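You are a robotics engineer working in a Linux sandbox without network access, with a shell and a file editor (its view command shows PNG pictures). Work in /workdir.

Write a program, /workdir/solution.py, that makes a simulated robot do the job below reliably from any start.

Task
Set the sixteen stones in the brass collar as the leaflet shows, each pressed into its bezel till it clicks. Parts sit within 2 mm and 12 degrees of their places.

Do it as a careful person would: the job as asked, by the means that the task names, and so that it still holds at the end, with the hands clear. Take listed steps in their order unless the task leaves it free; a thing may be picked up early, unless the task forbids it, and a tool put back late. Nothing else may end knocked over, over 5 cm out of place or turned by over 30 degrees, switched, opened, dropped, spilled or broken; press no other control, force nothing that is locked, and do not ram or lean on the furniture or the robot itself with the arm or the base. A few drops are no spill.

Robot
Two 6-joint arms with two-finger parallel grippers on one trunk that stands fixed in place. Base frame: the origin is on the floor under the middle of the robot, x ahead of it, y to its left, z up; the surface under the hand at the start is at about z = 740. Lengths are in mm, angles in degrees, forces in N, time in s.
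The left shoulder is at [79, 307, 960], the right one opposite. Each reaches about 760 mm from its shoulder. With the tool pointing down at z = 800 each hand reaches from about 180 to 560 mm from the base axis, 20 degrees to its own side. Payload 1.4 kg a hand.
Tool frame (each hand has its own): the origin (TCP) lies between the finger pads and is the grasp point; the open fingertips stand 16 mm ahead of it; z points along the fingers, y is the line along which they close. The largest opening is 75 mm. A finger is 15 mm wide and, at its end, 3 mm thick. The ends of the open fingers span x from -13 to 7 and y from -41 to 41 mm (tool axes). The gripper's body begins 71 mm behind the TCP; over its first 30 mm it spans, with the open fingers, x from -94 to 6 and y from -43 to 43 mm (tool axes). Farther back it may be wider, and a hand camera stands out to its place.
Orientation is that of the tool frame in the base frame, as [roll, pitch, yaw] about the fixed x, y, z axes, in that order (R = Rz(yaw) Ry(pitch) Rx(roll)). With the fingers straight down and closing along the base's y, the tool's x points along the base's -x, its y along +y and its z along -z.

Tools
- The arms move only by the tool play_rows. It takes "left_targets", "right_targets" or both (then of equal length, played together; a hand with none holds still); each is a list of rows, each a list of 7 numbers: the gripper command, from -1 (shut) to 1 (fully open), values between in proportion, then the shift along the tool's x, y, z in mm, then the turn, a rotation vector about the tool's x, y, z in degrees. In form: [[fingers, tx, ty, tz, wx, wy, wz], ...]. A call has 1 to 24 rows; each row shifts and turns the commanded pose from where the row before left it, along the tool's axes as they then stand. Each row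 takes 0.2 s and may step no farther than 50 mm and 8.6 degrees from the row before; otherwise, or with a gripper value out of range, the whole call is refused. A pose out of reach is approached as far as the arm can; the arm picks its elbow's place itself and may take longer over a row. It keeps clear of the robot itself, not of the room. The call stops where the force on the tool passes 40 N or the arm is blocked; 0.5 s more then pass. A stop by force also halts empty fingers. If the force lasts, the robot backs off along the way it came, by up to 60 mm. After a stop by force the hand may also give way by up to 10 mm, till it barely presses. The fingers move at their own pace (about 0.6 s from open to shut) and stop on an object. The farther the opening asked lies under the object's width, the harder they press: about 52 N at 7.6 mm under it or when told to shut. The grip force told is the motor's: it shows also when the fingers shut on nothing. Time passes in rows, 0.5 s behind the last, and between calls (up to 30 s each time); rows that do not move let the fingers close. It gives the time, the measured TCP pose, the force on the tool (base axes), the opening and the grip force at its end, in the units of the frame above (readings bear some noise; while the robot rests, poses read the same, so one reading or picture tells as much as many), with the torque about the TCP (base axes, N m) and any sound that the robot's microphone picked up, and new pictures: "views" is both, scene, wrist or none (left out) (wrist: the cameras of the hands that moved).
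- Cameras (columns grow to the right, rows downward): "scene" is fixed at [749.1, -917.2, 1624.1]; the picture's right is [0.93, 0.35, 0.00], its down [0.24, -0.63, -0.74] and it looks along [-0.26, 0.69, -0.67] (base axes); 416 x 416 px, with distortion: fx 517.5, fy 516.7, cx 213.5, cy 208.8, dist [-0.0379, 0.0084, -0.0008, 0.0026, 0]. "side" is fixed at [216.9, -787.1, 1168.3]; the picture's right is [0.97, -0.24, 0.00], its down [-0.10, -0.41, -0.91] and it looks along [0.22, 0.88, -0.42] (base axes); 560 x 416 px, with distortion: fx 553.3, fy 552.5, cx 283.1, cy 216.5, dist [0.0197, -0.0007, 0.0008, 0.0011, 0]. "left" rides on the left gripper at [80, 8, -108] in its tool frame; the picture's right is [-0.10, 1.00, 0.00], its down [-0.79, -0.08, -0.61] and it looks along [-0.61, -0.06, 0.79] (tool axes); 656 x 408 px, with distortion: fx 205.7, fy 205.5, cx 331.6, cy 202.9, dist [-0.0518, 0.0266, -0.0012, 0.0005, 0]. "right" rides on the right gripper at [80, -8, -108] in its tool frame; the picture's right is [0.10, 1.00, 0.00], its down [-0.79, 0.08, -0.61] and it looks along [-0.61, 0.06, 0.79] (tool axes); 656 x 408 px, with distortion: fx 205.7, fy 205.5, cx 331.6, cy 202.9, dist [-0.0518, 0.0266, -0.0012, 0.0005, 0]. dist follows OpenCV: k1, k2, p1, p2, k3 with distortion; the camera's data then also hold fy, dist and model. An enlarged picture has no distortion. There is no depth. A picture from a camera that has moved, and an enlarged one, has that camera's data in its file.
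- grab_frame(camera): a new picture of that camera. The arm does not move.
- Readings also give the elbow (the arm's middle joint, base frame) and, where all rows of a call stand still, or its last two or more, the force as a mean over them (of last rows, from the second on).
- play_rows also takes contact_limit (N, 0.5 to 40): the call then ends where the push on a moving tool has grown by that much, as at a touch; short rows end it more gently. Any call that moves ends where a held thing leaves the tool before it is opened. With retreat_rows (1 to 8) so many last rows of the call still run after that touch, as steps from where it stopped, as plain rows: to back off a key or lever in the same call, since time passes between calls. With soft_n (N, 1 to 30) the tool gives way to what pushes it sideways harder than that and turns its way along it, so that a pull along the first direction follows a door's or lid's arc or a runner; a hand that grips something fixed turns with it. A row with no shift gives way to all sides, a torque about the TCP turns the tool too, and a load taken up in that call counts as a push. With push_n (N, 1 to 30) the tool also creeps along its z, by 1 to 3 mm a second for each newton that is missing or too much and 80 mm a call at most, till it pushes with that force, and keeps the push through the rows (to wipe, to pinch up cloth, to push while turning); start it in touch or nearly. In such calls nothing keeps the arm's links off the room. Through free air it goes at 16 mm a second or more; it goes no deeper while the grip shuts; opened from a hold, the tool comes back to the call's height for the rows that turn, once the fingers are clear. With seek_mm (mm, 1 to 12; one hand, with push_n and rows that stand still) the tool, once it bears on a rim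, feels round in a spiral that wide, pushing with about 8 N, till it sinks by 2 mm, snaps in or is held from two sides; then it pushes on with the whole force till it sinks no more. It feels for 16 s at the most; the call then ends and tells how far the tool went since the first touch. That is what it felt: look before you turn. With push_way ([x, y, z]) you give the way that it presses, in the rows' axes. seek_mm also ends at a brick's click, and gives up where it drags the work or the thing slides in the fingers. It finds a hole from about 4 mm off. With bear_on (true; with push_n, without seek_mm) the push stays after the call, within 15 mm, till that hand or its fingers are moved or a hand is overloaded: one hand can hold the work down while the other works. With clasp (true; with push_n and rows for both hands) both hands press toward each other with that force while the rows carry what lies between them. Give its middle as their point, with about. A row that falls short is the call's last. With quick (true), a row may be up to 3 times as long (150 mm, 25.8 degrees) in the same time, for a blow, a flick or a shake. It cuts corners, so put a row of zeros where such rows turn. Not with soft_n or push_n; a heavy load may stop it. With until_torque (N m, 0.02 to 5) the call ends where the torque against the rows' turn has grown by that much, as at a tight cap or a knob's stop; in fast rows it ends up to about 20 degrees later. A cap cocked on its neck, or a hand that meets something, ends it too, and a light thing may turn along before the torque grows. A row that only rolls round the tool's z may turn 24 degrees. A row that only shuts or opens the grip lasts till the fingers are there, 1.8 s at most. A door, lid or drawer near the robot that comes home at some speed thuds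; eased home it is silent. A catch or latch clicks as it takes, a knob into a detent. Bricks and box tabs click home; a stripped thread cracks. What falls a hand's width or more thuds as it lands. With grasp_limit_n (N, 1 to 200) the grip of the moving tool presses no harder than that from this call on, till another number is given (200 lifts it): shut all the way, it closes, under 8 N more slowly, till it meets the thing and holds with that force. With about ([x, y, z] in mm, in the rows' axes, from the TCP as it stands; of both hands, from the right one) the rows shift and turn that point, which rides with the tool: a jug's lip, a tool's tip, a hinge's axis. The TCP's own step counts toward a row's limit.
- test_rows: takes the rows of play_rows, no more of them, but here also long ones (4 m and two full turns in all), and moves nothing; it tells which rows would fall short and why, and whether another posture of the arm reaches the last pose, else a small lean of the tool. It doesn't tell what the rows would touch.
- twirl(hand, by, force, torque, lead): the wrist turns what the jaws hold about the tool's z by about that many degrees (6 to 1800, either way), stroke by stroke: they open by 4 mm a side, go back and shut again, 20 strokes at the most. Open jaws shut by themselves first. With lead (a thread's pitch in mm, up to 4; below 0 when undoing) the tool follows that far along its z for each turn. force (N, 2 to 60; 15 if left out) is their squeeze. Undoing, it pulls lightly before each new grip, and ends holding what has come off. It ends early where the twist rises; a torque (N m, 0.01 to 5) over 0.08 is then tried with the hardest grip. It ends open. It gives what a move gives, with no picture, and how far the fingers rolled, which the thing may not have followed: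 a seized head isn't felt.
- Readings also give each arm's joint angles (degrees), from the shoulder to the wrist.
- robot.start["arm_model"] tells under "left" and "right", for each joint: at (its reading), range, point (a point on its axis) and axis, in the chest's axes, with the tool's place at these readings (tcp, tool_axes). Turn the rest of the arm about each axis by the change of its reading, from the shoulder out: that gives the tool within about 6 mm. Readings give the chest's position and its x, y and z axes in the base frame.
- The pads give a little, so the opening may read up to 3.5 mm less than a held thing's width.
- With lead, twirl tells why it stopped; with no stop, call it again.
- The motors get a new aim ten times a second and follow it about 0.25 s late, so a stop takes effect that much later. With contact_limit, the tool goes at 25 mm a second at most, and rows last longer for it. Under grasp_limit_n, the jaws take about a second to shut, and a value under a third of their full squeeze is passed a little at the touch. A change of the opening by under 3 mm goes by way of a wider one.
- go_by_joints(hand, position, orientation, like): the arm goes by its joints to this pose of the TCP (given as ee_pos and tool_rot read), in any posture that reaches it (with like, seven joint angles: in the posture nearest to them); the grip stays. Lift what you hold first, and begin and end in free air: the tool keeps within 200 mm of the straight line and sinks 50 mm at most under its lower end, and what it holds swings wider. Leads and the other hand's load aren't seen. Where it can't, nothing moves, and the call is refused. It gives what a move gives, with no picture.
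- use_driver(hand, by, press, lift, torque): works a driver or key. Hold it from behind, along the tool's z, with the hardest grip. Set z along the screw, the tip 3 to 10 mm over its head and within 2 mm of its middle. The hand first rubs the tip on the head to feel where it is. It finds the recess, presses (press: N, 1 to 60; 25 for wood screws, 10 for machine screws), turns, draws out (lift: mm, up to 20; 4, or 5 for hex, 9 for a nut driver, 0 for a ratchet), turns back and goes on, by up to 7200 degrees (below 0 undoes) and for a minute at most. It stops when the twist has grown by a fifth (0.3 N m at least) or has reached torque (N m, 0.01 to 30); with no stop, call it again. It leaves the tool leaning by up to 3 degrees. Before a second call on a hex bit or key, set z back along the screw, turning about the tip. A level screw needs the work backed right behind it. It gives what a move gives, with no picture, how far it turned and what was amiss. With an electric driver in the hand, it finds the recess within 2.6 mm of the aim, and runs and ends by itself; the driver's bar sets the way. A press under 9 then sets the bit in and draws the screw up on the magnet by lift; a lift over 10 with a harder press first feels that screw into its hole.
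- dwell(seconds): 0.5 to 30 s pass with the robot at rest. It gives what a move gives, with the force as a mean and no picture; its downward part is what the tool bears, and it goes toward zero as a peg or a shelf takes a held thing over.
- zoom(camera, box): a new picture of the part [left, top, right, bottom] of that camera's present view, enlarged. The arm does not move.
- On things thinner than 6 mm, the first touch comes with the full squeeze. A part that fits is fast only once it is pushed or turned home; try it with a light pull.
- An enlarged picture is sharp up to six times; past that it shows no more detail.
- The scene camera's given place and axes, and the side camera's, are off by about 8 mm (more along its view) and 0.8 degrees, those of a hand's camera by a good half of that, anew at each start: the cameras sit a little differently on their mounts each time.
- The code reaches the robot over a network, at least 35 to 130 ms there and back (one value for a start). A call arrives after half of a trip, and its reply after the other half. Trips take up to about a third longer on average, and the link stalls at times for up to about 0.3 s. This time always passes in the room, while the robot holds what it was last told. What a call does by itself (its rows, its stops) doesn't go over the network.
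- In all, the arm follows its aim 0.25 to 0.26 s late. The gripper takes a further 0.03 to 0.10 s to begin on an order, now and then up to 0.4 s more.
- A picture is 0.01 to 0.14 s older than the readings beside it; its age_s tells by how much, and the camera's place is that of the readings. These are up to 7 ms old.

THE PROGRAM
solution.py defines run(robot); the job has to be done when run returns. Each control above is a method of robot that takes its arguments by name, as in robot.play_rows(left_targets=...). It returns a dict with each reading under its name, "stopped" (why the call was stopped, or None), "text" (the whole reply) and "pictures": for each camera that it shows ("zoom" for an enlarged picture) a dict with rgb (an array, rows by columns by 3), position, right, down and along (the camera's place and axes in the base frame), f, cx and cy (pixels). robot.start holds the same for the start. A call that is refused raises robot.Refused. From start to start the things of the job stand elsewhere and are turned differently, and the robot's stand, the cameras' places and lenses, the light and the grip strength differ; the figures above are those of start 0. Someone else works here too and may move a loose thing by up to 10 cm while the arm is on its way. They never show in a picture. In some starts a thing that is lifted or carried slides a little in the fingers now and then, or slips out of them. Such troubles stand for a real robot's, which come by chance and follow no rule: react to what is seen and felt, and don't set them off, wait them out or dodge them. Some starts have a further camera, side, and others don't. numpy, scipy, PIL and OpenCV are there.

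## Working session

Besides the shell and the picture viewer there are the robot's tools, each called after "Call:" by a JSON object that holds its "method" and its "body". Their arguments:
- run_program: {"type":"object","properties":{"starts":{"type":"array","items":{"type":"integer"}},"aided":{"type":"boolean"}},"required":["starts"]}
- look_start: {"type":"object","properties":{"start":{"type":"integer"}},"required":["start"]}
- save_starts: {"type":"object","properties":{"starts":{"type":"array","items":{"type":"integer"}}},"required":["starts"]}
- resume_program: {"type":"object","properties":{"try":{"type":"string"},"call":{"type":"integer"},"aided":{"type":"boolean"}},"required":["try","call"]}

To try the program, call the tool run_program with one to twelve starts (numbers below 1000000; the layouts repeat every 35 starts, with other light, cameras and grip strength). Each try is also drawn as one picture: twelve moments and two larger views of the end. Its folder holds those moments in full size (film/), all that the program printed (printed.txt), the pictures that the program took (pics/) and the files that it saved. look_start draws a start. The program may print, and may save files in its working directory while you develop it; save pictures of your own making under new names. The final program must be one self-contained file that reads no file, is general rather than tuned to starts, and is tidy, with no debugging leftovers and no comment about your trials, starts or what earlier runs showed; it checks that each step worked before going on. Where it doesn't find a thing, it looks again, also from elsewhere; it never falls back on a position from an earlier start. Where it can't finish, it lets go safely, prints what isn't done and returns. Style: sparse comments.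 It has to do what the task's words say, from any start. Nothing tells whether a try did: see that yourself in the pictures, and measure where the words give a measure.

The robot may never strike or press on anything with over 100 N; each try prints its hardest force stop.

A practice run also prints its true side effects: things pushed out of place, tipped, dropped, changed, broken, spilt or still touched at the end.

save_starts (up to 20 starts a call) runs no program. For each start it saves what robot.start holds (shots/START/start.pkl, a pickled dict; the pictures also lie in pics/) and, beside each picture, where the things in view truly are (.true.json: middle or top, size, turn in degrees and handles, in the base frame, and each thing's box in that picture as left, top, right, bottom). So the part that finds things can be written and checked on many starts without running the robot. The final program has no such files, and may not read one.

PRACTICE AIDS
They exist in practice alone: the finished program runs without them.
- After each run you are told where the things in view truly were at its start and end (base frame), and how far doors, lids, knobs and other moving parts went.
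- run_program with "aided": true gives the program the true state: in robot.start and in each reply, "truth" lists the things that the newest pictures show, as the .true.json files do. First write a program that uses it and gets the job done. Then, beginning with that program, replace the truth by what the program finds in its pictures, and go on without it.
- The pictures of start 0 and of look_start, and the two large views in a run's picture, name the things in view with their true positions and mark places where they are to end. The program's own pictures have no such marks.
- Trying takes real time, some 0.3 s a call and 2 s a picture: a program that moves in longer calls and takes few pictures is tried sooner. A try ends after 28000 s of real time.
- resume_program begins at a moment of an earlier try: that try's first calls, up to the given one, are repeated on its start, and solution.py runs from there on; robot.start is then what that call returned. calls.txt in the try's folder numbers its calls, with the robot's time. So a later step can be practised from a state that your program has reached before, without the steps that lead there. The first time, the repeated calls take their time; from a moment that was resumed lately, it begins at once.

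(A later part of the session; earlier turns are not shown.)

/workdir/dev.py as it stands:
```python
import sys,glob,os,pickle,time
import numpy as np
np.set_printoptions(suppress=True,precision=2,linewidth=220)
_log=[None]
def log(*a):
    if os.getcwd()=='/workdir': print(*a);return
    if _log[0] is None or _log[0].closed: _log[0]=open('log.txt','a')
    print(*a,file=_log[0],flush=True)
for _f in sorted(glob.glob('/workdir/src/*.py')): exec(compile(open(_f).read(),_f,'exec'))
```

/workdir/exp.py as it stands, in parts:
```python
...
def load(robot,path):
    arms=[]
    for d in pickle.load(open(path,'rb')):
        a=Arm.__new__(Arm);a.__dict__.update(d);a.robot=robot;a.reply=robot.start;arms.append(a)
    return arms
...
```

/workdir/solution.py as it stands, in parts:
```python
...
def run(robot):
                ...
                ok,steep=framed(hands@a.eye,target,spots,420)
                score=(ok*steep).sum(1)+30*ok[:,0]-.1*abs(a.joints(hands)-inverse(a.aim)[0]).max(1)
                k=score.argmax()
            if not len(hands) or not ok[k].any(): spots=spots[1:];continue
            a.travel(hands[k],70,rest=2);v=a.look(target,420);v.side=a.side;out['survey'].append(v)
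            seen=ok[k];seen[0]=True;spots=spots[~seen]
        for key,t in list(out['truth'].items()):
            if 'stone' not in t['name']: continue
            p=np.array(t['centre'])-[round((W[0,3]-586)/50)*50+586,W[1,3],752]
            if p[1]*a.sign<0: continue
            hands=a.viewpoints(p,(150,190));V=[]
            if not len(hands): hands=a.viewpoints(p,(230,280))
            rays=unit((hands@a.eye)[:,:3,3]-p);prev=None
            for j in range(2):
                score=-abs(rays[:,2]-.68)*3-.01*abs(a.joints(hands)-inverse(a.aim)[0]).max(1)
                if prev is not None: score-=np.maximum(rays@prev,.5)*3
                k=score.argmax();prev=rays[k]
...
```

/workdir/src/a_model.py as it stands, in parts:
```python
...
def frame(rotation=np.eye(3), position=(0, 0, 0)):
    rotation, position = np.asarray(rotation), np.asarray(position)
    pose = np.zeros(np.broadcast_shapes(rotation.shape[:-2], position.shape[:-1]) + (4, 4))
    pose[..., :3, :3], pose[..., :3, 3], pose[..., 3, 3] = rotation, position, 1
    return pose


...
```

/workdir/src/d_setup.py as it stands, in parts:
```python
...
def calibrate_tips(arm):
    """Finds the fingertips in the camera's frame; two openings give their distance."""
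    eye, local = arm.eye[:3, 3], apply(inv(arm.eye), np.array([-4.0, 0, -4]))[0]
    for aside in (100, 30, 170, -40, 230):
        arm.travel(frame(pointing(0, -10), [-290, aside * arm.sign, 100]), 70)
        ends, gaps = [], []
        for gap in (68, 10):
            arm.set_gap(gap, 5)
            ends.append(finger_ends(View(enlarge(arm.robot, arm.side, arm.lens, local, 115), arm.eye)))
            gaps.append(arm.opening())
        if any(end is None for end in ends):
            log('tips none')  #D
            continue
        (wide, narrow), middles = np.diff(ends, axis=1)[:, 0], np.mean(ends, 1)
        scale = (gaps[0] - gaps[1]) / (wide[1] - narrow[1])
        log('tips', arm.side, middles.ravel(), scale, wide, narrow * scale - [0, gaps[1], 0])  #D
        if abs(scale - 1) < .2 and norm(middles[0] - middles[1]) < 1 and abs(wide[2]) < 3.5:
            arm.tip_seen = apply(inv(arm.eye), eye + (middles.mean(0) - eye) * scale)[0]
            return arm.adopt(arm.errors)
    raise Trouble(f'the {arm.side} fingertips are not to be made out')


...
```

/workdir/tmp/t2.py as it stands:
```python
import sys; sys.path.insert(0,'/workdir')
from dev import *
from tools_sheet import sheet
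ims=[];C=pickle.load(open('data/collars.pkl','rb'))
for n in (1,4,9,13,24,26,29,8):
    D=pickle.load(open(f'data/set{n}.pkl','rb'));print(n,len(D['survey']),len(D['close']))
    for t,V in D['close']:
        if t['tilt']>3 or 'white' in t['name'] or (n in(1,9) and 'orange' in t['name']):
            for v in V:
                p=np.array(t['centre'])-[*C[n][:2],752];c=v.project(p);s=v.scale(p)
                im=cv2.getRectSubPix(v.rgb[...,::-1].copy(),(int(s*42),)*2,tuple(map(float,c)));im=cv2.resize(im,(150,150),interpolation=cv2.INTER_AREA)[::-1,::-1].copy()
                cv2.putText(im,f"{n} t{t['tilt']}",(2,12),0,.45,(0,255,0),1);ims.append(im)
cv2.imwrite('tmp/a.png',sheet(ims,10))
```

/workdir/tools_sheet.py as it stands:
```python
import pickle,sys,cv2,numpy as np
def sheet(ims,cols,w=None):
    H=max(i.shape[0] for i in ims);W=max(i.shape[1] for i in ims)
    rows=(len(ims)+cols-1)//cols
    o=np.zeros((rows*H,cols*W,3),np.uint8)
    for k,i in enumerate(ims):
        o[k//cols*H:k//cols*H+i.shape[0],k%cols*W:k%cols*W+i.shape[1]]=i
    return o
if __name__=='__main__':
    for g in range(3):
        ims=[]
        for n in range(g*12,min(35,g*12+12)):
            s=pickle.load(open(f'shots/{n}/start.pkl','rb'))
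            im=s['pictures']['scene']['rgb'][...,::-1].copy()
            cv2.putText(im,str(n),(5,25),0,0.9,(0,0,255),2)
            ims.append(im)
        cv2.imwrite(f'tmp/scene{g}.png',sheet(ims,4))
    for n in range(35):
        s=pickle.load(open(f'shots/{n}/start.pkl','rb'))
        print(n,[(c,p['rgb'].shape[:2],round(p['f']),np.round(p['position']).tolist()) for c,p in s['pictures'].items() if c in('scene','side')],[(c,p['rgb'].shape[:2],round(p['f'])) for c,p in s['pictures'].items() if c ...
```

View /workdir/tmp/a.png

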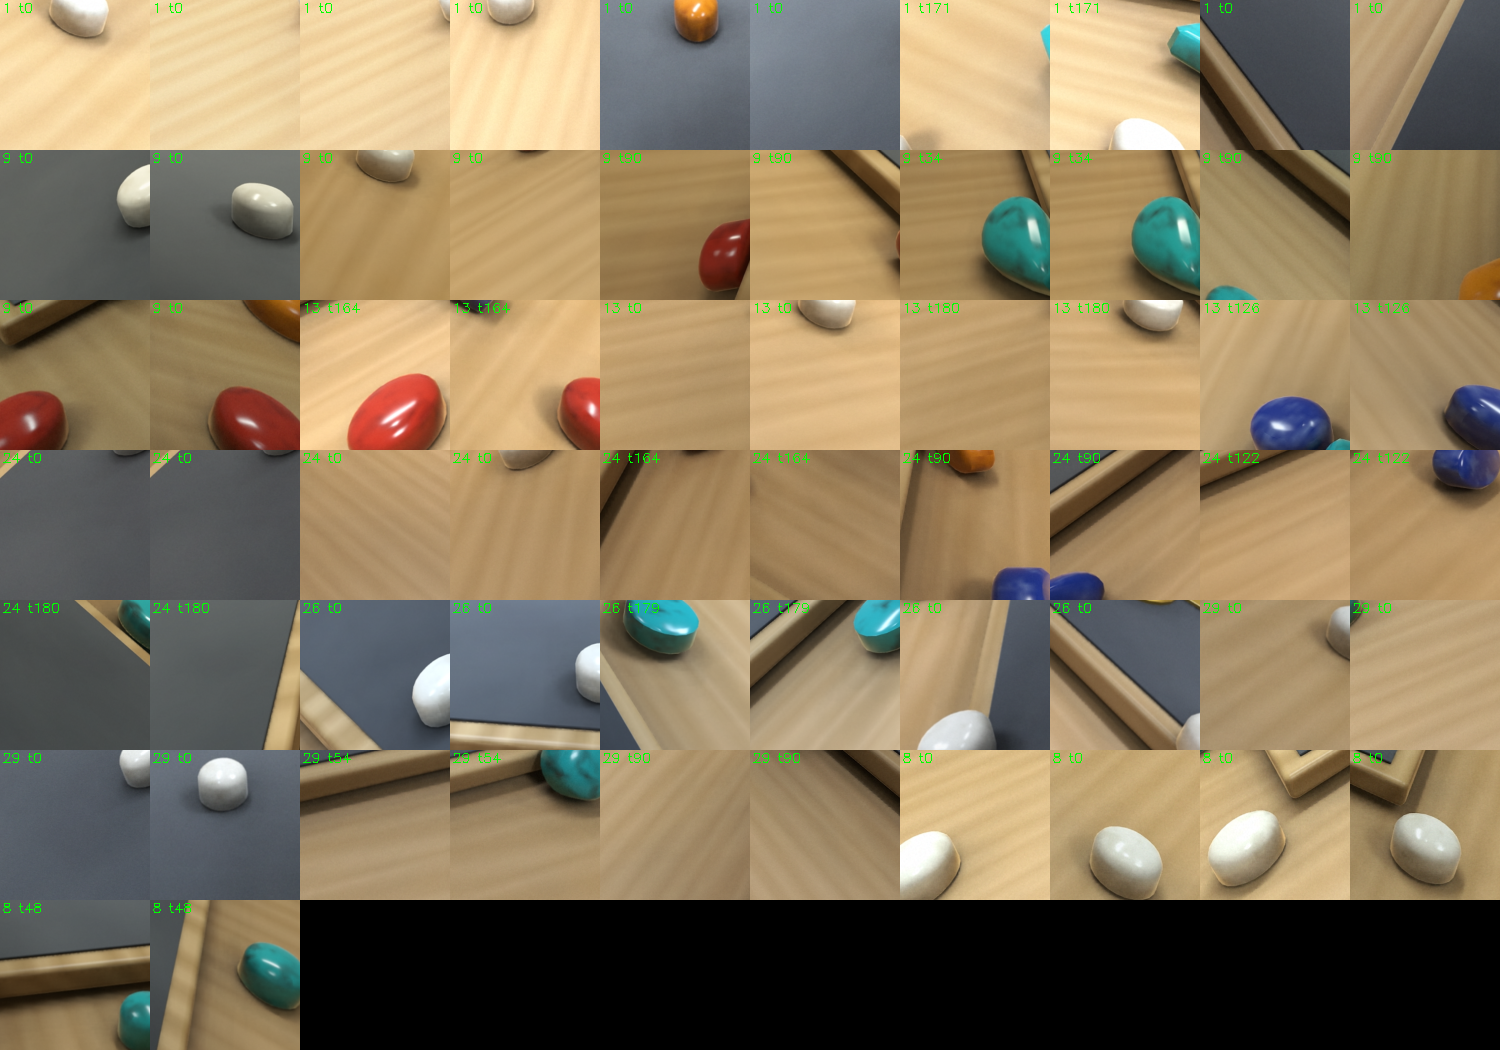

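```bash
cd /workdir && cat > tmp/t3.py <<'E'
import sys; sys.path.insert(0,'/workdir')
from dev import *
from tools_sheet import sheet
F=sorted(glob.glob('runs/020_start1/pics/*zoom.png'))[2:4]+sorted(glob.glob('runs/020_start4/pics/*zoom.png'))[2:4]
ims=[]
for f in F:
    im=cv2.imread(f);red=blurred(im[...,2],.7);dark=red<(np.median(red[:len(red)//3])+np.percentile(red,2))/2
    _,l=cv2.connectedComponents(dark.astype(np.uint8));print(np.bincount(l[-1]),np.bincount(l[-8]))
    ims.append(cv2.resize(im,None,fx=.5,fy=.5))
cv2.imwrite('tmp/a.png',sheet(ims,4))
E
python3 tmp/t3.py
```

```text
[  0 656] [  0 656]
[128 528] [134 522]
[  0   0   0   0 656] [ 39   0   0   0 617]
[  0   0   0 656] [ 11   0   0 645]
```

View /workdir/tmp/a.png

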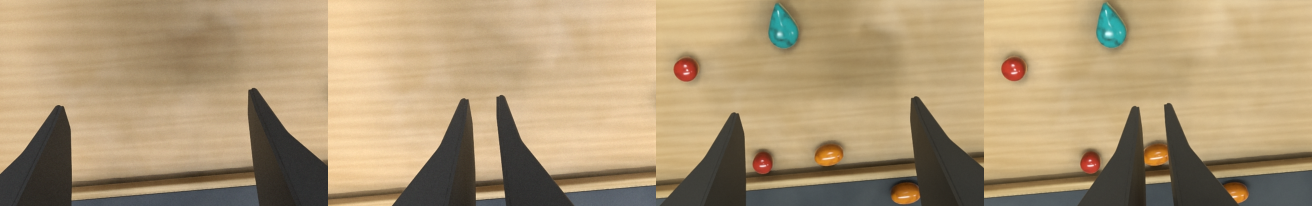

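```bash
cd /workdir && sed -i 's/arm.travel(frame(pointing(0, -10), \[-290, aside \* arm.sign, 100\]), 70)/arm.travel(frame(pointing(0, 0), [-300, aside * arm.sign, 45]), 70)/; s/np.array(\[-4.0, 0, -4\]))\[0\]$/np.array([0.0, 0, 2]))[0]/' src/d_setup.py && grep -n "2\]))\[0\]\|-300" src/d_setup.py
```

```text
23:    eye, local = arm.eye[:3, 3], apply(inv(arm.eye), np.array([0.0, 0, 2]))[0]
25:        arm.travel(frame(pointing(0, 0), [-300, aside * arm.sign, 45]), 70)
```

Call:
{"method": "run_program", "body": {"starts": [4], "aided": true}}

```text
start 4: the program ran to its end; ended at 288 s after 177 calls; force stops 0; side effects: none; picture: runs/021_start4/film.png
truly, at the start (base frame, mm): small round red stone middle [429.0, 55.0, 746.0], turned 104.0 degrees; square blue stone middle [508.0, -277.0, 746.0], turned -112.0 degrees; small round white stone middle [615.0, 343.0, 758.0], turned -72.0 degrees; large round red stone middle [431.0, -168.0, 746.0], turned 179.0 degrees; small round white stone middle [713.0, 365.0, 746.0], turned 90.0 degrees; square blue stone middle [505.0, -237.0, 747.0], turned 13.0 degrees; small round red stone middle [507.0, 92.0, 746.0], turned 137.0 degrees; small round teal stone middle [732.0, 220.0, 758.0], turned -143.0 degrees; oval orange stone middle [537.0, 196.0, 758.0], turned -177.0 degrees; large round teal stone middle [527.0, -136.0, 758.0], turned 55.0 degrees; oval blue stone middle [572.0, -213.0, 758.0], turned 178.0 degrees; teardrop teal stone middle [408.0, 122.0, 746.0], turned 95.0 degrees; oval blue stone middle [362.0, -36.0, 746.0], turned 16.0 degrees; large round teal stone middle [536.0, 364.0, 746.0], turned -152.0 degrees; oval orange stone middle [505.0, 142.0, 746.0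], turned -172.0 degrees; small round teal stone middle [625.0, -315.0, 746.0], turned 20.0 degrees
truly, at the end (base frame, mm): small round red stone middle [429.0, 55.0, 746.0], turned 104.0 degrees; square blue stone middle [508.0, -277.0, 746.0], turned -112.0 degrees; small round white stone middle [615.0, 343.0, 758.0], turned -72.0 degrees; large round red stone middle [431.0, -168.0, 746.0], turned 179.0 degrees; small round white stone middle [713.0, 365.0, 746.0], turned 90.0 degrees; square blue stone middle [505.0, -237.0, 747.0], turned 13.0 degrees; small round red stone middle [507.0, 92.0, 746.0], turned 137.0 degrees; small round teal stone middle [732.0, 220.0, 758.0], turned -143.0 degrees; oval orange stone middle [537.0, 196.0, 758.0], turned -177.0 degrees; large round teal stone middle [527.0, -136.0, 758.0], turned 55.0 degrees; oval blue stone middle [572.0, -213.0, 758.0], turned 178.0 degrees; teardrop teal stone middle [408.0, 122.0, 746.0], turned 95.0 degrees; oval blue stone middle [362.0, -36.0, 746.0], turned 16.0 degrees; large round teal stone middle [536.0, 364.0, 746.0], turned -152.0 degrees; oval orange stone middle [505.0, 142.0, 746.0], turned -172.0 degrees; small round teal stone middle [625.0, -315.0, 746.0], turned 20.0 degrees
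```

```bash
cd /workdir; cat runs/021_*/log.txt | sed -e 's/errors.*rms/rms/' | cut -c1-170
```

```text
collar 0.8059230446815491 [707.  35. 752.] [0. 0. 0.]
tips left [  0.     1.15 -10.93   0.    -5.82 -28.35] 1.600834301267842 [ 0.   63.11  0.64] [ 0.   33.03 56.49]
tips none
tips none
tips left [  0.     1.14 -10.86   0.     1.09 -10.9 ] 1.1735909358124768 [ 0.   63.09  0.46] [ 0.    6.04 -0.07]
rms [1.17 1.08 0.78 0.14 0.2  0.17] tip [ 0.65 -1.38 -0.45] t 75.5
collar 0.542432427406311 [653.77  20.93 748.46] [ 0.  0. -4.]
tips right [ 0.    2.43 13.56  0.    2.41 13.59] 0.9372378103858601 [ 0.   78.71 -1.33] [ 0.    5.77 -0.34]
rms [0.81 1.19 0.9  0.12 0.1  0.17] tip [ 1.33  0.82 -1.26] t 124.6
t 129.4 [682.74  55.96 748.46] [700.24  55.93 747.77]
t 287.5
```

```bash
cd /workdir && sed -i "s#^F=.*#F=sorted(glob.glob('runs/021_start4/pics/*zoom.png'))[2:10]#" tmp/t3.py && python3 tmp/t3.py
```

```text
[346   0   0   0   0 126 173  11] [356   0   0   0   0 127 149  24]
[366   0   0 249  30  11] [404   0   0 252]
[353   0   0   0   0 126 135  42] [360   0   0   0   0 127 129  40]
[445   0   0   0   0 103 108] [447   0   0   0   0  97 104   8]
[394   0 127 135] [399   0 128 129]
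[336   0 103 109  51  57] [423   0  98 104  31]
[395   0   0 126 135] [401   0   0 127 128]
[430   0   0 101 107  18] [408   0   0  97 103  48]
```

View /workdir/tmp/a.png

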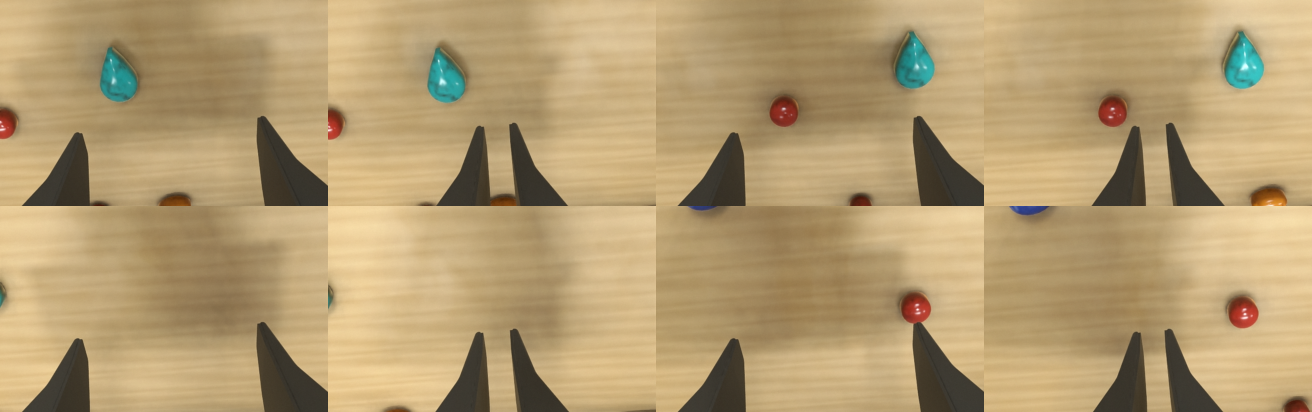

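```bash
cd /workdir && mv runs/021_start4/set.pkl data/set4.pkl && cp runs/021_start4/arms.pkl data/arms4.pkl && python3 - <<'E'
s=open('src/b_vision.py').read()
a=s.index('    red = blurred(view.rgb[..., 0], .7)');b=s.index("        rays = view.rays(np.argwhere(labels == label)")
s=s[:a]+'''    light = blurred(view.rgb.max(2), .7)
    dark = light < (np.percentile(light, 30) + np.percentile(light, 1)) / 2
    _, labels = cv2.connectedComponents(dark.astype(np.uint8))
    widths = np.bincount(labels[-1])[1:]
    if (widths > 30).sum() < 2:
        return None
    eye, faces = view.pose[:3, 3], []
    for label in np.argsort(widths)[-2:] + 1:
'''+s[b:]
open('src/b_vision.py','w').write(s)
s=open('src/d_setup.py').read()
s=s.replace("abs(scale - 1) < .2","abs(scale - 1) < .3").replace("for aside in (100, 30, 170, -40, 230):","for aside in (100, 30, 170, -40, 230, 65, 135, 0):").replace("np.array([0.0, 0, 2]))[0]","np.array([-2.0, 0, -1]))[0]")
open('src/d_setup.py','w').write(s)
s=open('solution.py').read()
s=s.replace("[round((W[0,3]-586)/50)*50+586,W[1,3],752]","[round((W[0,3]-586)/50)*50+586,round((W[1,3]-6)/50)*50+6,752]")
open('solution.py','w').write(s)
E
cat > tmp/t3.py <<'E'
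import sys; sys.path.insert(0,'/workdir')
from dev import *
import json
for f in sorted(glob.glob('runs/021_start4/pics/*zoom.png'))[2:10]:
    j=json.load(open(f[:-3]+'json'));j['rgb']=cv2.imread(f)[...,::-1]
    d=pickle.load(open('data/arms4.pkl','rb'))[0]
    print(finger_ends(View(j,frame(position=-TIP)@d['given_mount'])).ravel())
E
python3 tmp/t3.py
```

```text
[  0.   -30.35 -11.3    0.    32.7  -10.59]Traceback (most recent call last):
  File "/workdir/tmp/t3.py", line 7, in <module>
    print(finger_ends(View(j,frame(position=-TIP)@d['given_mount'])).ravel())
          ^^^^^^^^^^^^^^^^^^^^^^^^^^^^^^^^^^^^^^^^^^^^^^^^^^^^^^^^^^^^^^^^
AttributeError: 'NoneType' object has no attribute 'ravel'
```

```bash
cd /workdir && sed -i 's/print(finger_ends(\(.*\)).ravel())/print(np.ravel(finger_ends(\1)))/' tmp/t3.py && python3 tmp/t3.py
```

```text
[  0.   -30.35 -11.3    0.    32.7  -10.59]
[None]
[  0.   -30.46 -11.28   0.    32.74 -10.59]
[  0.    -5.74 -10.95   0.     7.92 -10.76]
[  0.   -30.29 -11.3    0.    32.68 -10.56]
[  0.    -5.76 -11.02   0.     8.04 -10.71]
[  0.   -30.38 -11.28   0.    32.7  -10.66]
[  0.    -5.28 -11.     0.     7.54 -10.94]
```

Call:
{"method": "run_program", "body": {"starts": [1,9,13,24,26,29,8], "aided": true}}

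```text
start 1: the program ran to its end; ended at 287 s after 165 calls; force stops 0; side effects: none; picture: runs/022_start1/film.png
truly, at the start (base frame, mm): small round red stone middle [465.0, 492.0, 746.0], turned 71.0 degrees; square blue stone middle [402.0, 67.0, 746.0], turned 8.0 degrees; small round white stone middle [353.0, 435.0, 746.0], turned 25.0 degrees; large round red stone middle [532.0, -60.0, 758.0], turned 6.0 degrees; small round white stone middle [506.0, 508.0, 746.0], turned 58.0 degrees; square blue stone middle [308.0, 35.0, 746.0], turned 28.0 degrees; small round red stone middle [628.0, 351.0, 758.0], turned 34.0 degrees; small round teal stone middle [626.0, 408.0, 758.0], turned 110.0 degrees; oval orange stone middle [574.0, 354.0, 758.0], turned 41.0 degrees; large round teal stone middle [513.0, -124.0, 758.0], turned 14.0 degrees; oval blue stone middle [605.0, -29.0, 758.0], turned -88.0 degrees; teardrop teal stone middle [392.0, 409.0, 746.0], turned -177.0 degrees; oval blue stone middle [411.0, -174.0, 746.0], turned -84.0 degrees; large round teal stone middle [365.0, 367.0, 746.0], turned 168.0 degrees; oval orange stone middle [441.0, -60.0, 758.0], turned 57.0 degrees; small round teal stone middle [713.0, -153.0, 746.0], turned -22.0 degrees
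truly, at the end (base frame, mm): small round red stone middle [465.0, 492.0, 746.0], turned 71.0 degrees; square blue stone middle [402.0, 67.0, 746.0], turned 8.0 degrees; small round white stone middle [353.0, 435.0, 746.0], turned 25.0 degrees; large round red stone middle [532.0, -60.0, 758.0], turned 6.0 degrees; small round white stone middle [506.0, 508.0, 746.0], turned 58.0 degrees; square blue stone middle [308.0, 35.0, 746.0], turned 28.0 degrees; small round red stone middle [628.0, 351.0, 758.0], turned 34.0 degrees; small round teal stone middle [626.0, 408.0, 758.0], turned 110.0 degrees; oval orange stone middle [574.0, 354.0, 758.0], turned 41.0 degrees; large round teal stone middle [513.0, -124.0, 758.0], turned 14.0 degrees; oval blue stone middle [605.0, -29.0, 758.0], turned -88.0 degrees; teardrop teal stone middle [392.0, 409.0, 746.0], turned -177.0 degrees; oval blue stone middle [411.0, -174.0, 746.0], turned -84.0 degrees; large round teal stone middle [365.0, 367.0, 746.0], turned 168.0 degrees; oval orange stone middle [441.0, -60.0, 758.0], turned 57.0 degrees; small round teal stone middle [713.0, -153.0, 746.0], turned -22.0 degrees

start 9: the program ran to its end; ended at 292 s after 176 calls; force stops 0; side effects: none; picture: runs/022_start9/film.png
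truly, at the start (base frame, mm): small round red stone middle [455.0, -12.0, 746.0], turned 83.0 degrees; square blue stone middle [573.0, -209.0, 758.0], turned -117.0 degrees; small round white stone middle [589.0, 138.0, 758.0], turned -113.0 degrees; large round red stone middle [510.0, -371.0, 746.0], turned 123.0 degrees; small round white stone middle [423.0, -34.0, 746.0], turned -103.0 degrees; square blue stone middle [714.0, -229.0, 758.0], turned 107.0 degrees; small round red stone middle [545.0, 252.0, 747.0], turned -180.0 degrees; small round teal stone middle [462.0, -139.0, 746.0], turned 6.0 degrees; oval orange stone middle [512.0, -156.0, 747.0], turned 101.0 degrees; large round teal stone middle [432.0, -206.0, 746.0], turned -51.0 degrees; oval blue stone middle [629.0, -255.0, 758.0], turned 39.0 degrees; teardrop teal stone middle [700.0, 254.0, 749.0], turned 105.0 degrees; oval blue stone middle [755.0, -192.0, 758.0], turned -129.0 degrees; large round teal stone middle [761.0, 105.0, 758.0], turned -62.0 degrees; oval orange stone middle [558.0, -395.0, 746.0], turned 125.0 degrees; small round teal stone middle [563.0, -333.0, 758.0], turned 180.0 degrees
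truly, at the end (base frame, mm): small round red stone middle [455.0, -12.0, 746.0], turned 83.0 degrees; square blue stone middle [573.0, -209.0, 758.0], turned -117.0 degrees; small round white stone middle [589.0, 138.0, 758.0], turned -113.0 degrees; large round red stone middle [510.0, -371.0, 746.0], turned 123.0 degrees; small round white stone middle [423.0, -34.0, 746.0], turned -103.0 degrees; square blue stone middle [714.0, -229.0, 758.0], turned 107.0 degrees; small round red stone middle [545.0, 252.0, 747.0], turned -180.0 degrees; small round teal stone middle [462.0, -139.0, 746.0], turned 6.0 degrees; oval orange stone middle [512.0, -156.0, 747.0], turned 101.0 degrees; large round teal stone middle [432.0, -206.0, 746.0], turned -51.0 degrees; oval blue stone middle [629.0, -255.0, 758.0], turned 39.0 degrees; teardrop teal stone middle [700.0, 254.0, 749.0], turned 105.0 degrees; oval blue stone middle [755.0, -192.0, 758.0], turned -129.0 degrees; large round teal stone middle [761.0, 105.0, 758.0], turned -62.0 degrees; oval orange stone middle [558.0, -395.0, 746.0], turned 125.0 degrees; small round teal stone middle [563.0, -333.0, 758.0], turned 180.0 degrees

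start 13: the program ran to its end; ended at 284 s after 164 calls; force stops 0; side effects: none; picture: runs/022_start13/film.png
truly, at the start (base frame, mm): small round red stone middle [401.0, 115.0, 746.0], turned 93.0 degrees; square blue stone middle [396.0, 55.0, 746.0], turned 90.0 degrees; small round white stone middle [500.0, 362.0, 746.0], turned 178.0 degrees; large round red stone middle [351.0, 82.0, 746.0], turned -48.0 degrees; small round white stone middle [588.0, 313.0, 746.0], turned 13.0 degrees; square blue stone middle [642.0, -193.0, 758.0], turned -104.0 degrees; small round red stone middle [292.0, 212.0, 746.0], turned 26.0 degrees; small round teal stone middle [388.0, 294.0, 746.0], turned 99.0 degrees; oval orange stone middle [592.0, 165.0, 758.0], turned -113.0 degrees; large round teal stone middle [421.0, -61.0, 758.0], turned -135.0 degrees; oval blue stone middle [373.0, -255.0, 746.0], turned 57.0 degrees; teardrop teal stone middle [634.0, 277.0, 758.0], turned 133.0 degrees; oval blue stone middle [582.0, -242.0, 758.0], turned -68.0 degrees; large round teal stone middle [430.0, 274.0, 758.0], turned 77.0 degrees; oval orange stone middle [599.0, -178.0, 758.0], turned 7.0 degrees; small round teal stone middle [389.0, -272.0, 747.0], turned -98.0 degrees
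truly, at the end (base frame, mm): small round red stone middle [401.0, 115.0, 746.0], turned 93.0 degrees; square blue stone middle [351.0, 16.0, 746.0], turned 84.0 degrees; small round white stone middle [500.0, 362.0, 746.0], turned 178.0 degrees; large round red stone middle [351.0, 82.0, 746.0], turned -48.0 degrees; small round white stone middle [588.0, 313.0, 746.0], turned 13.0 degrees; square blue stone middle [642.0, -193.0, 758.0], turned -104.0 degrees; small round red stone middle [292.0, 212.0, 746.0], turned 26.0 degrees; small round teal stone middle [388.0, 294.0, 746.0], turned 99.0 degrees; oval orange stone middle [592.0, 165.0, 758.0], turned -113.0 degrees; large round teal stone middle [421.0, -61.0, 758.0], turned -135.0 degrees; oval blue stone middle [373.0, -255.0, 746.0], turned 57.0 degrees; teardrop teal stone middle [634.0, 277.0, 758.0], turned 133.0 degrees; oval blue stone middle [582.0, -242.0, 758.0], turned -68.0 degrees; large round teal stone middle [430.0, 274.0, 758.0], turned 77.0 degrees; oval orange stone middle [599.0, -178.0, 758.0], turned 7.0 degrees; small round teal stone middle [389.0, -272.0, 747.0], turned -98.0 degrees

start 24: the program ran to its end; ended at 298 s after 175 calls; force stops 0; side effects: none; picture: runs/022_start24/film.png
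truly, at the start (base frame, mm): small round red stone middle [368.0, -87.0, 746.0], turned 24.0 degrees; square blue stone middle [381.0, -129.0, 746.0], turned 58.0 degrees; small round white stone middle [689.0, 93.0, 758.0], turned -113.0 degrees; large round red stone middle [422.0, -368.0, 746.0], turned -94.0 degrees; small round white stone middle [361.0, 93.0, 746.0], turned -32.0 degrees; square blue stone middle [631.0, -318.0, 758.0], turned -159.0 degrees; small round red stone middle [451.0, -72.0, 746.0], turned 126.0 degrees; small round teal stone middle [652.0, 300.0, 746.0], turned 17.0 degrees; oval orange stone middle [457.0, 3.0, 747.0], turned 128.0 degrees; large round teal stone middle [554.0, -354.0, 746.0], turned 60.0 degrees; oval blue stone middle [313.0, -245.0, 746.0], turned 177.0 degrees; teardrop teal stone middle [299.0, 4.0, 746.0], turned -74.0 degrees; oval blue stone middle [442.0, 62.0, 747.0], turned -12.0 degrees; large round teal stone middle [637.0, 182.0, 758.0], turned -179.0 degrees; oval orange stone middle [665.0, -202.0, 758.0], turned 22.0 degrees; small round teal stone middle [670.0, -250.0, 758.0], turned 46.0 degrees
truly, at the end (base frame, mm): small round red stone middle [368.0, -87.0, 746.0], turned 24.0 degrees; square blue stone middle [381.0, -129.0, 746.0], turned 58.0 degrees; small round white stone middle [689.0, 93.0, 758.0], turned -113.0 degrees; large round red stone middle [422.0, -368.0, 746.0], turned -94.0 degrees; small round white stone middle [361.0, 93.0, 746.0], turned -32.0 degrees; square blue stone middle [631.0, -318.0, 758.0], turned -159.0 degrees; small round red stone middle [451.0, -72.0, 746.0], turned 126.0 degrees; small round teal stone middle [652.0, 300.0, 746.0], turned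 17.0 degrees; oval orange stone middle [457.0, 3.0, 747.0], turned 128.0 degrees; large round teal stone middle [554.0, -354.0, 746.0], turned 60.0 degrees; oval blue stone middle [313.0, -245.0, 746.0], turned 177.0 degrees; teardrop teal stone middle [299.0, 4.0, 746.0], turned -74.0 degrees; oval blue stone middle [442.0, 62.0, 747.0], turned -12.0 degrees; large round teal stone middle [637.0, 182.0, 758.0], turned -179.0 degrees; oval orange stone middle [665.0, -202.0, 758.0], turned 22.0 degrees; small round teal stone middle [670.0, -250.0, 758.0], turned 46.0 degrees

start 26: the program ran to its end; ended at 298 s after 171 calls; force stops 0; side effects: none; picture: runs/022_start26/film.png
truly, at the start (base frame, mm): small round red stone middle [431.0, 244.0, 758.0], turned -47.0 degrees; square blue stone middle [596.0, -171.0, 758.0], turned -96.0 degrees; small round white stone middle [422.0, 7.0, 758.0], turned -45.0 degrees; large round red stone middle [404.0, -38.0, 746.0], turned -93.0 degrees; small round white stone middle [573.0, 323.0, 758.0], turned 93.0 degrees; square blue stone middle [536.0, -224.0, 758.0], turned -3.0 degrees; small round red stone middle [535.0, -120.0, 758.0], turned -2.0 degrees; small round teal stone middle [456.0, 390.0, 746.0], turned -171.0 degrees; oval orange stone middle [632.0, 363.0, 746.0], turned -124.0 degrees; large round teal stone middle [586.0, -214.0, 758.0], turned 159.0 degrees; oval blue stone middle [352.0, 4.0, 746.0], turned 140.0 degrees; teardrop teal stone middle [395.0, 103.0, 746.0], turned -9.0 degrees; oval blue stone middle [503.0, -181.0, 758.0], turned 28.0 degrees; large round teal stone middle [538.0, 365.0, 746.0], turned -67.0 degrees; oval orange stone middle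 [524.0, -295.0, 746.0], turned 36.0 degrees; small round teal stone middle [616.0, -124.0, 758.0], turned 22.0 degrees
truly, at the end (base frame, mm): small round red stone middle [431.0, 244.0, 758.0], turned -47.0 degrees; square blue stone middle [596.0, -171.0, 758.0], turned -96.0 degrees; small round white stone middle [422.0, 7.0, 758.0], turned -45.0 degrees; large round red stone middle [404.0, -38.0, 746.0], turned -93.0 degrees; small round white stone middle [573.0, 323.0, 758.0], turned 93.0 degrees; square blue stone middle [536.0, -224.0, 758.0], turned -3.0 degrees; small round red stone middle [535.0, -120.0, 758.0], turned -2.0 degrees; small round teal stone middle [456.0, 390.0, 746.0], turned -171.0 degrees; oval orange stone middle [632.0, 363.0, 746.0], turned -124.0 degrees; large round teal stone middle [586.0, -214.0, 758.0], turned 159.0 degrees; oval blue stone middle [352.0, 4.0, 746.0], turned 140.0 degrees; teardrop teal stone middle [395.0, 103.0, 746.0], turned -9.0 degrees; oval blue stone middle [503.0, -181.0, 758.0], turned 28.0 degrees; large round teal stone middle [538.0, 365.0, 746.0], turned -67.0 degrees; oval orange stone middle [524.0, -295.0, 746.0], turned 36.0 degrees; small round teal stone middle [616.0, -124.0, 758.0], turned 22.0 degrees

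start 29: the program ran to its end; ended at 274 s after 163 calls; force stops 0; side effects: none; picture: runs/022_start29/film.png
truly, at the start (base frame, mm): small round red stone middle [423.0, 294.0, 758.0], turned -72.0 degrees; square blue stone middle [617.0, -212.0, 758.0], turned -107.0 degrees; small round white stone middle [370.0, 332.0, 746.0], turned 31.0 degrees; large round red stone middle [299.0, -125.0, 746.0], turned -51.0 degrees; small round white stone middle [593.0, 274.0, 758.0], turned 168.0 degrees; square blue stone middle [658.0, -122.0, 758.0], turned 116.0 degrees; small round red stone middle [403.0, 188.0, 746.0], turned -163.0 degrees; small round teal stone middle [418.0, 401.0, 746.0], turned 88.0 degrees; oval orange stone middle [621.0, 226.0, 758.0], turned -64.0 degrees; large round teal stone middle [406.0, 5.0, 750.0], turned -88.0 degrees; oval blue stone middle [540.0, -292.0, 746.0], turned -162.0 degrees; teardrop teal stone middle [413.0, 80.0, 753.0], turned -114.0 degrees; oval blue stone middle [571.0, -192.0, 758.0], turned -22.0 degrees; large round teal stone middle [354.0, 173.0, 746.0], turned 135.0 degrees; oval orange stone middle [402.0, -139.0, 746.0], turned 77.0 degrees; small round teal stone middle [616.0, -137.0, 758.0], turned 166.0 degrees
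truly, at the end (base frame, mm): small round red stone middle [423.0, 294.0, 758.0], turned -72.0 degrees; square blue stone middle [617.0, -212.0, 758.0], turned -107.0 degrees; small round white stone middle [370.0, 332.0, 746.0], turned 31.0 degrees; large round red stone middle [299.0, -125.0, 746.0], turned -51.0 degrees; small round white stone middle [593.0, 274.0, 758.0], turned 168.0 degrees; square blue stone middle [658.0, -122.0, 758.0], turned 116.0 degrees; small round red stone middle [403.0, 188.0, 746.0], turned -163.0 degrees; small round teal stone middle [418.0, 401.0, 746.0], turned 88.0 degrees; oval orange stone middle [621.0, 226.0, 758.0], turned -64.0 degrees; large round teal stone middle [406.0, 5.0, 750.0], turned -88.0 degrees; oval blue stone middle [540.0, -292.0, 746.0], turned -162.0 degrees; teardrop teal stone middle [413.0, 80.0, 753.0], turned -114.0 degrees; oval blue stone middle [571.0, -192.0, 758.0], turned -22.0 degrees; large round teal stone middle [354.0, 173.0, 746.0], turned 135.0 degrees; oval orange stone middle [402.0, -139.0, 746.0], turned 77.0 degrees; small round teal stone middle [616.0, -137.0, 758.0], turned 166.0 degrees

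start 8: the program ran to its end; ended at 297 s after 168 calls; force stops 0; side effects: none; picture: runs/022_start8/film.png
truly, at the start (base frame, mm): small round red stone middle [543.0, 444.0, 746.0], turned -131.0 degrees; square blue stone middle [385.0, 204.0, 746.0], turned -98.0 degrees; small round white stone middle [344.0, 362.0, 746.0], turned -164.0 degrees; large round red stone middle [461.0, -118.0, 758.0], turned -127.0 degrees; small round white stone middle [412.0, 407.0, 746.0], turned 139.0 degrees; square blue stone middle [298.0, -99.0, 746.0], turned -167.0 degrees; small round red stone middle [578.0, 246.0, 758.0], turned 56.0 degrees; small round teal stone middle [640.0, 363.0, 758.0], turned 121.0 degrees; oval orange stone middle [380.0, 252.0, 746.0], turned -176.0 degrees; large round teal stone middle [408.0, -169.0, 746.0], turned 100.0 degrees; oval blue stone middle [388.0, 10.0, 746.0], turned -143.0 degrees; teardrop teal stone middle [478.0, 414.0, 746.0], turned -2.0 degrees; oval blue stone middle [609.0, -234.0, 746.0], turned -99.0 degrees; large round teal stone middle [312.0, 143.0, 746.0], turned 68.0 degrees; oval orange stone middle [486.0, -193.0, 751.0], turned -11.0 degrees; small round teal stone middle [546.0, -203.0, 746.0], turned 13.0 degrees
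truly, at the end (base frame, mm): small round red stone middle [543.0, 444.0, 746.0], turned -131.0 degrees; square blue stone middle [385.0, 204.0, 746.0], turned -98.0 degrees; small round white stone middle [344.0, 362.0, 746.0], turned -164.0 degrees; large round red stone middle [461.0, -118.0, 758.0], turned -127.0 degrees; small round white stone middle [412.0, 407.0, 746.0], turned 139.0 degrees; square blue stone middle [298.0, -99.0, 746.0], turned -167.0 degrees; small round red stone middle [578.0, 246.0, 758.0], turned 56.0 degrees; small round teal stone middle [640.0, 363.0, 758.0], turned 121.0 degrees; oval orange stone middle [380.0, 252.0, 746.0], turned -176.0 degrees; large round teal stone middle [408.0, -169.0, 746.0], turned 100.0 degrees; oval blue stone middle [388.0, 10.0, 746.0], turned -143.0 degrees; teardrop teal stone middle [478.0, 414.0, 746.0], turned -2.0 degrees; oval blue stone middle [609.0, -234.0, 746.0], turned -99.0 degrees; large round teal stone middle [312.0, 143.0, 746.0], turned 68.0 degrees; oval orange stone middle [486.0, -193.0, 751.0], turned -11.0 degrees; small round teal stone middle [546.0, -203.0, 746.0], turned 13.0 degrees
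```

```bash
cd /workdir; cat runs/022_*/log.txt | sed -e 's/errors.*rms/rms/' | grep -v "^collar" | cut -c1-130; for n in 1 9 13 24 26 29 8; do mv runs/022_start$n/set.pkl data/set$n.pkl; cp runs/022_start$n/arms.pkl data/arms$n.pkl; done; python3 - <<'E'
import pickle
C=pickle.load(open('data/collars.pkl','rb'))
pickle.dump({n:(round((c[0]-586)/50)*50+586,round((c[1]-6)/50)*50+6,0) for n,c in C.items()},open('data/collars.pkl','wb'))
E
python3 tmp/t2.py | tr '\n' ';'
```

```text
tips left [ 0.   -3.35 -4.99  0.   -3.45 -4.91] 1.057944923113062 [ 0.   69.94  0.54] [0.   5.89 0.2 ]
rms [1.49 0.92 0.96 0.2  0.3  0.18] tip [-2.21 -0.2  -1.72] t 57.7
tips right [ 0.    0.58 -5.55  0.    0.53 -5.34] 1.0908631696984974 [ 0.   67.99 -0.86] [ 0.    6.07 -0.33]
rms [0.95 0.74 1.8  0.26 0.2  0.2 ] tip [ 0.11 -0.85 -2.03] t 123.9
t 132.7 [575.38 159.82 749.7 ] [579.57 164.91 749.61]
t 286.5
tips left [ 0.   -2.14 -1.09  0.   -2.1  -1.02] 1.0091940373509976 [ 0.   72.96  0.18] [0.   5.63 0.21]
rms [1.36 1.   1.11 0.24 0.35 0.19] tip [ 0.27 -1.61 -1.42] t 55.8
tips right [ 0.   -1.31 -4.16  0.   -1.31 -4.03] 1.031632658765664 [ 0.   71.51  0.09] [ 0.    5.77 -0.15]
rms [1.02 0.89 1.57 0.3  0.33 0.2 ] tip [ 1.18  0.78 -2.44] t 116.8
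t 125.5 [573.82   0.15 750.49] [574.02  13.85 749.19]
t 284.2
tips left [ 0.   -6.3  -4.2   0.   -6.24 -4.1 ] 1.0162094160424158 [ 0.   72.57  0.01] [ 0.    5.74 -0.  ]
rms [1.29 1.45 1.12 0.16 0.27 0.18] tip [-0.11 -0.24 -0.26] t 57.7
tips right [ 0.    2.16 -4.33  0.    2.18 -0.29] 1.0503555744809117 [ 0.   70.46  0.29] [0.   6.01 8.34]
tips right [ 0.   -1.8   0.14  0.    2.11 -4.25] 0.9158704025351223 [ 0.   78.47 -8.64] [ 0.    3.86 -0.03]
tips right [ 0.    2.16 -4.33  0.    2.09 -4.26] 1.0449506202724488 [ 0.   70.17  0.24] [ 0.    5.72 -0.07]
rms [0.88 0.99 0.89 0.24 0.34 0.18] tip [ 2.26 -0.34 -3.83] t 132.9
t 137.0 [632.29 -42.55 748.39] [644.49 -40.81 746.92]
t 298.3
tips left [ 0.   -5.36 11.66  0.   -5.16 11.86] 0.9312702668780517 [ 0.   79.19 -0.55] [ 0.    5.65 -0.05]
rms [1.34 1.47 1.09 0.32 0.32 0.18] tip [ 1.22 -0.53 -3.39] t 58.4
tips right [  0.    -0.39 -15.26   0.   -16.4  -34.51] 3.3442411490587154 [ 0.   63.1  -0.21] [  0.   142.92 129.75]
tips right [  0.    -0.38 -15.17   0.    -0.37 -15.1 ] 1.1664912423042024 [ 0.   63.59 -0.35] [ 0.    5.78 -0.2 ]
rms [1.2  1.01 0.99 0.21 0.23 0.19] tip [ 0.54  0.99 -2.99] t 125.5
t 132.7 [580.03  54.54 748.97] [582.07  65.16 746.77]
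t 297.6
tips left [ 0.    1.74 -3.67  0.    1.83 -3.52] 1.0537999319309703 [ 0.   69.97 -0.74] [ 0.    5.73 -0.03]
rms [0.98 1.35 1.04 0.28 0.29 0.18] tip [ 0.4  -1.11 -1.93] t 55.7
tips right [ 0.   -0.99 -6.88  0.   -1.07 -6.92] 1.0734266860059871 [ 0.   68.65  0.79] [0.   5.7  0.12]
rms [1.07 1.02 1.06 0.18 0.31 0.19] tip [ 0.98  0.78 -2.74] t 110.9
t 118.5 [567.1   52.98 750.64] [586.47  52.6  749.53]
t 273.8
tips left [ 0.   -1.86 -0.84  0.   -1.85 -0.8 ] 1.0123222276730974 [ 0.   72.84  0.82] [0.   5.74 0.04]
  stop left None ['left hand out of reach, approached as far as the arm can: row 5 (row 5: joint 4 at its end (1 is at the shoulde
rms [1.29 0.93 1.16 0.14 0.22 0.13] tip [ 0.59 -0.57 -2.14] t 66.2
tips right [ 0.    0.58 -5.63  0.    0.59 -5.43] 1.0443468703811356 [ 0.   70.6   0.18] [ 0.    5.74 -0.06]
rms [0.81 1.27 1.07 0.17 0.24 0.17] tip [ 0.47  1.35 -4.04] t 125.4
t 132.1 [593.67 108.83 749.01] [602.34  97.4  747.82]
t 296.7
tips left [0.   4.05 1.83 0.   4.28 1.89] 0.9502300643045423 [ 0.   77.15 -0.95] [0.   5.31 0.03]
  stop left None ['left hand out of reach, approached as far as the arm can: row 8 (row 8: joint 4 at its end (1 is at the shoulde
rms [1.35 1.55 1.36 0.24 0.23 0.25] tip [ 0.35 -0.23 -2.47] t 51.1
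 sight failed [ 32.45  -5.88 110.49  42.26  -9.67  14.64] (np.int64(406), np.float64(1.5421195390304012))
tips right [0.   1.29 4.44 0.   1.29 4.6 ] 0.9129976574996987 [ 0.   80.41  0.62] [ 0.    5.41 -0.1 ]
rms [1.34 0.89 1.   0.3  0.3  0.18] tip [ 1.82 -1.   -1.34] t 113.3
t 120.5 [683.99 -39.45 750.51] [678.25 -51.83 749.88]
t 291.9
1 14 16;4 16 16;9 19 16;13 15 16;24 15 16;26 16 16;29 15 16;8 18 16;
```

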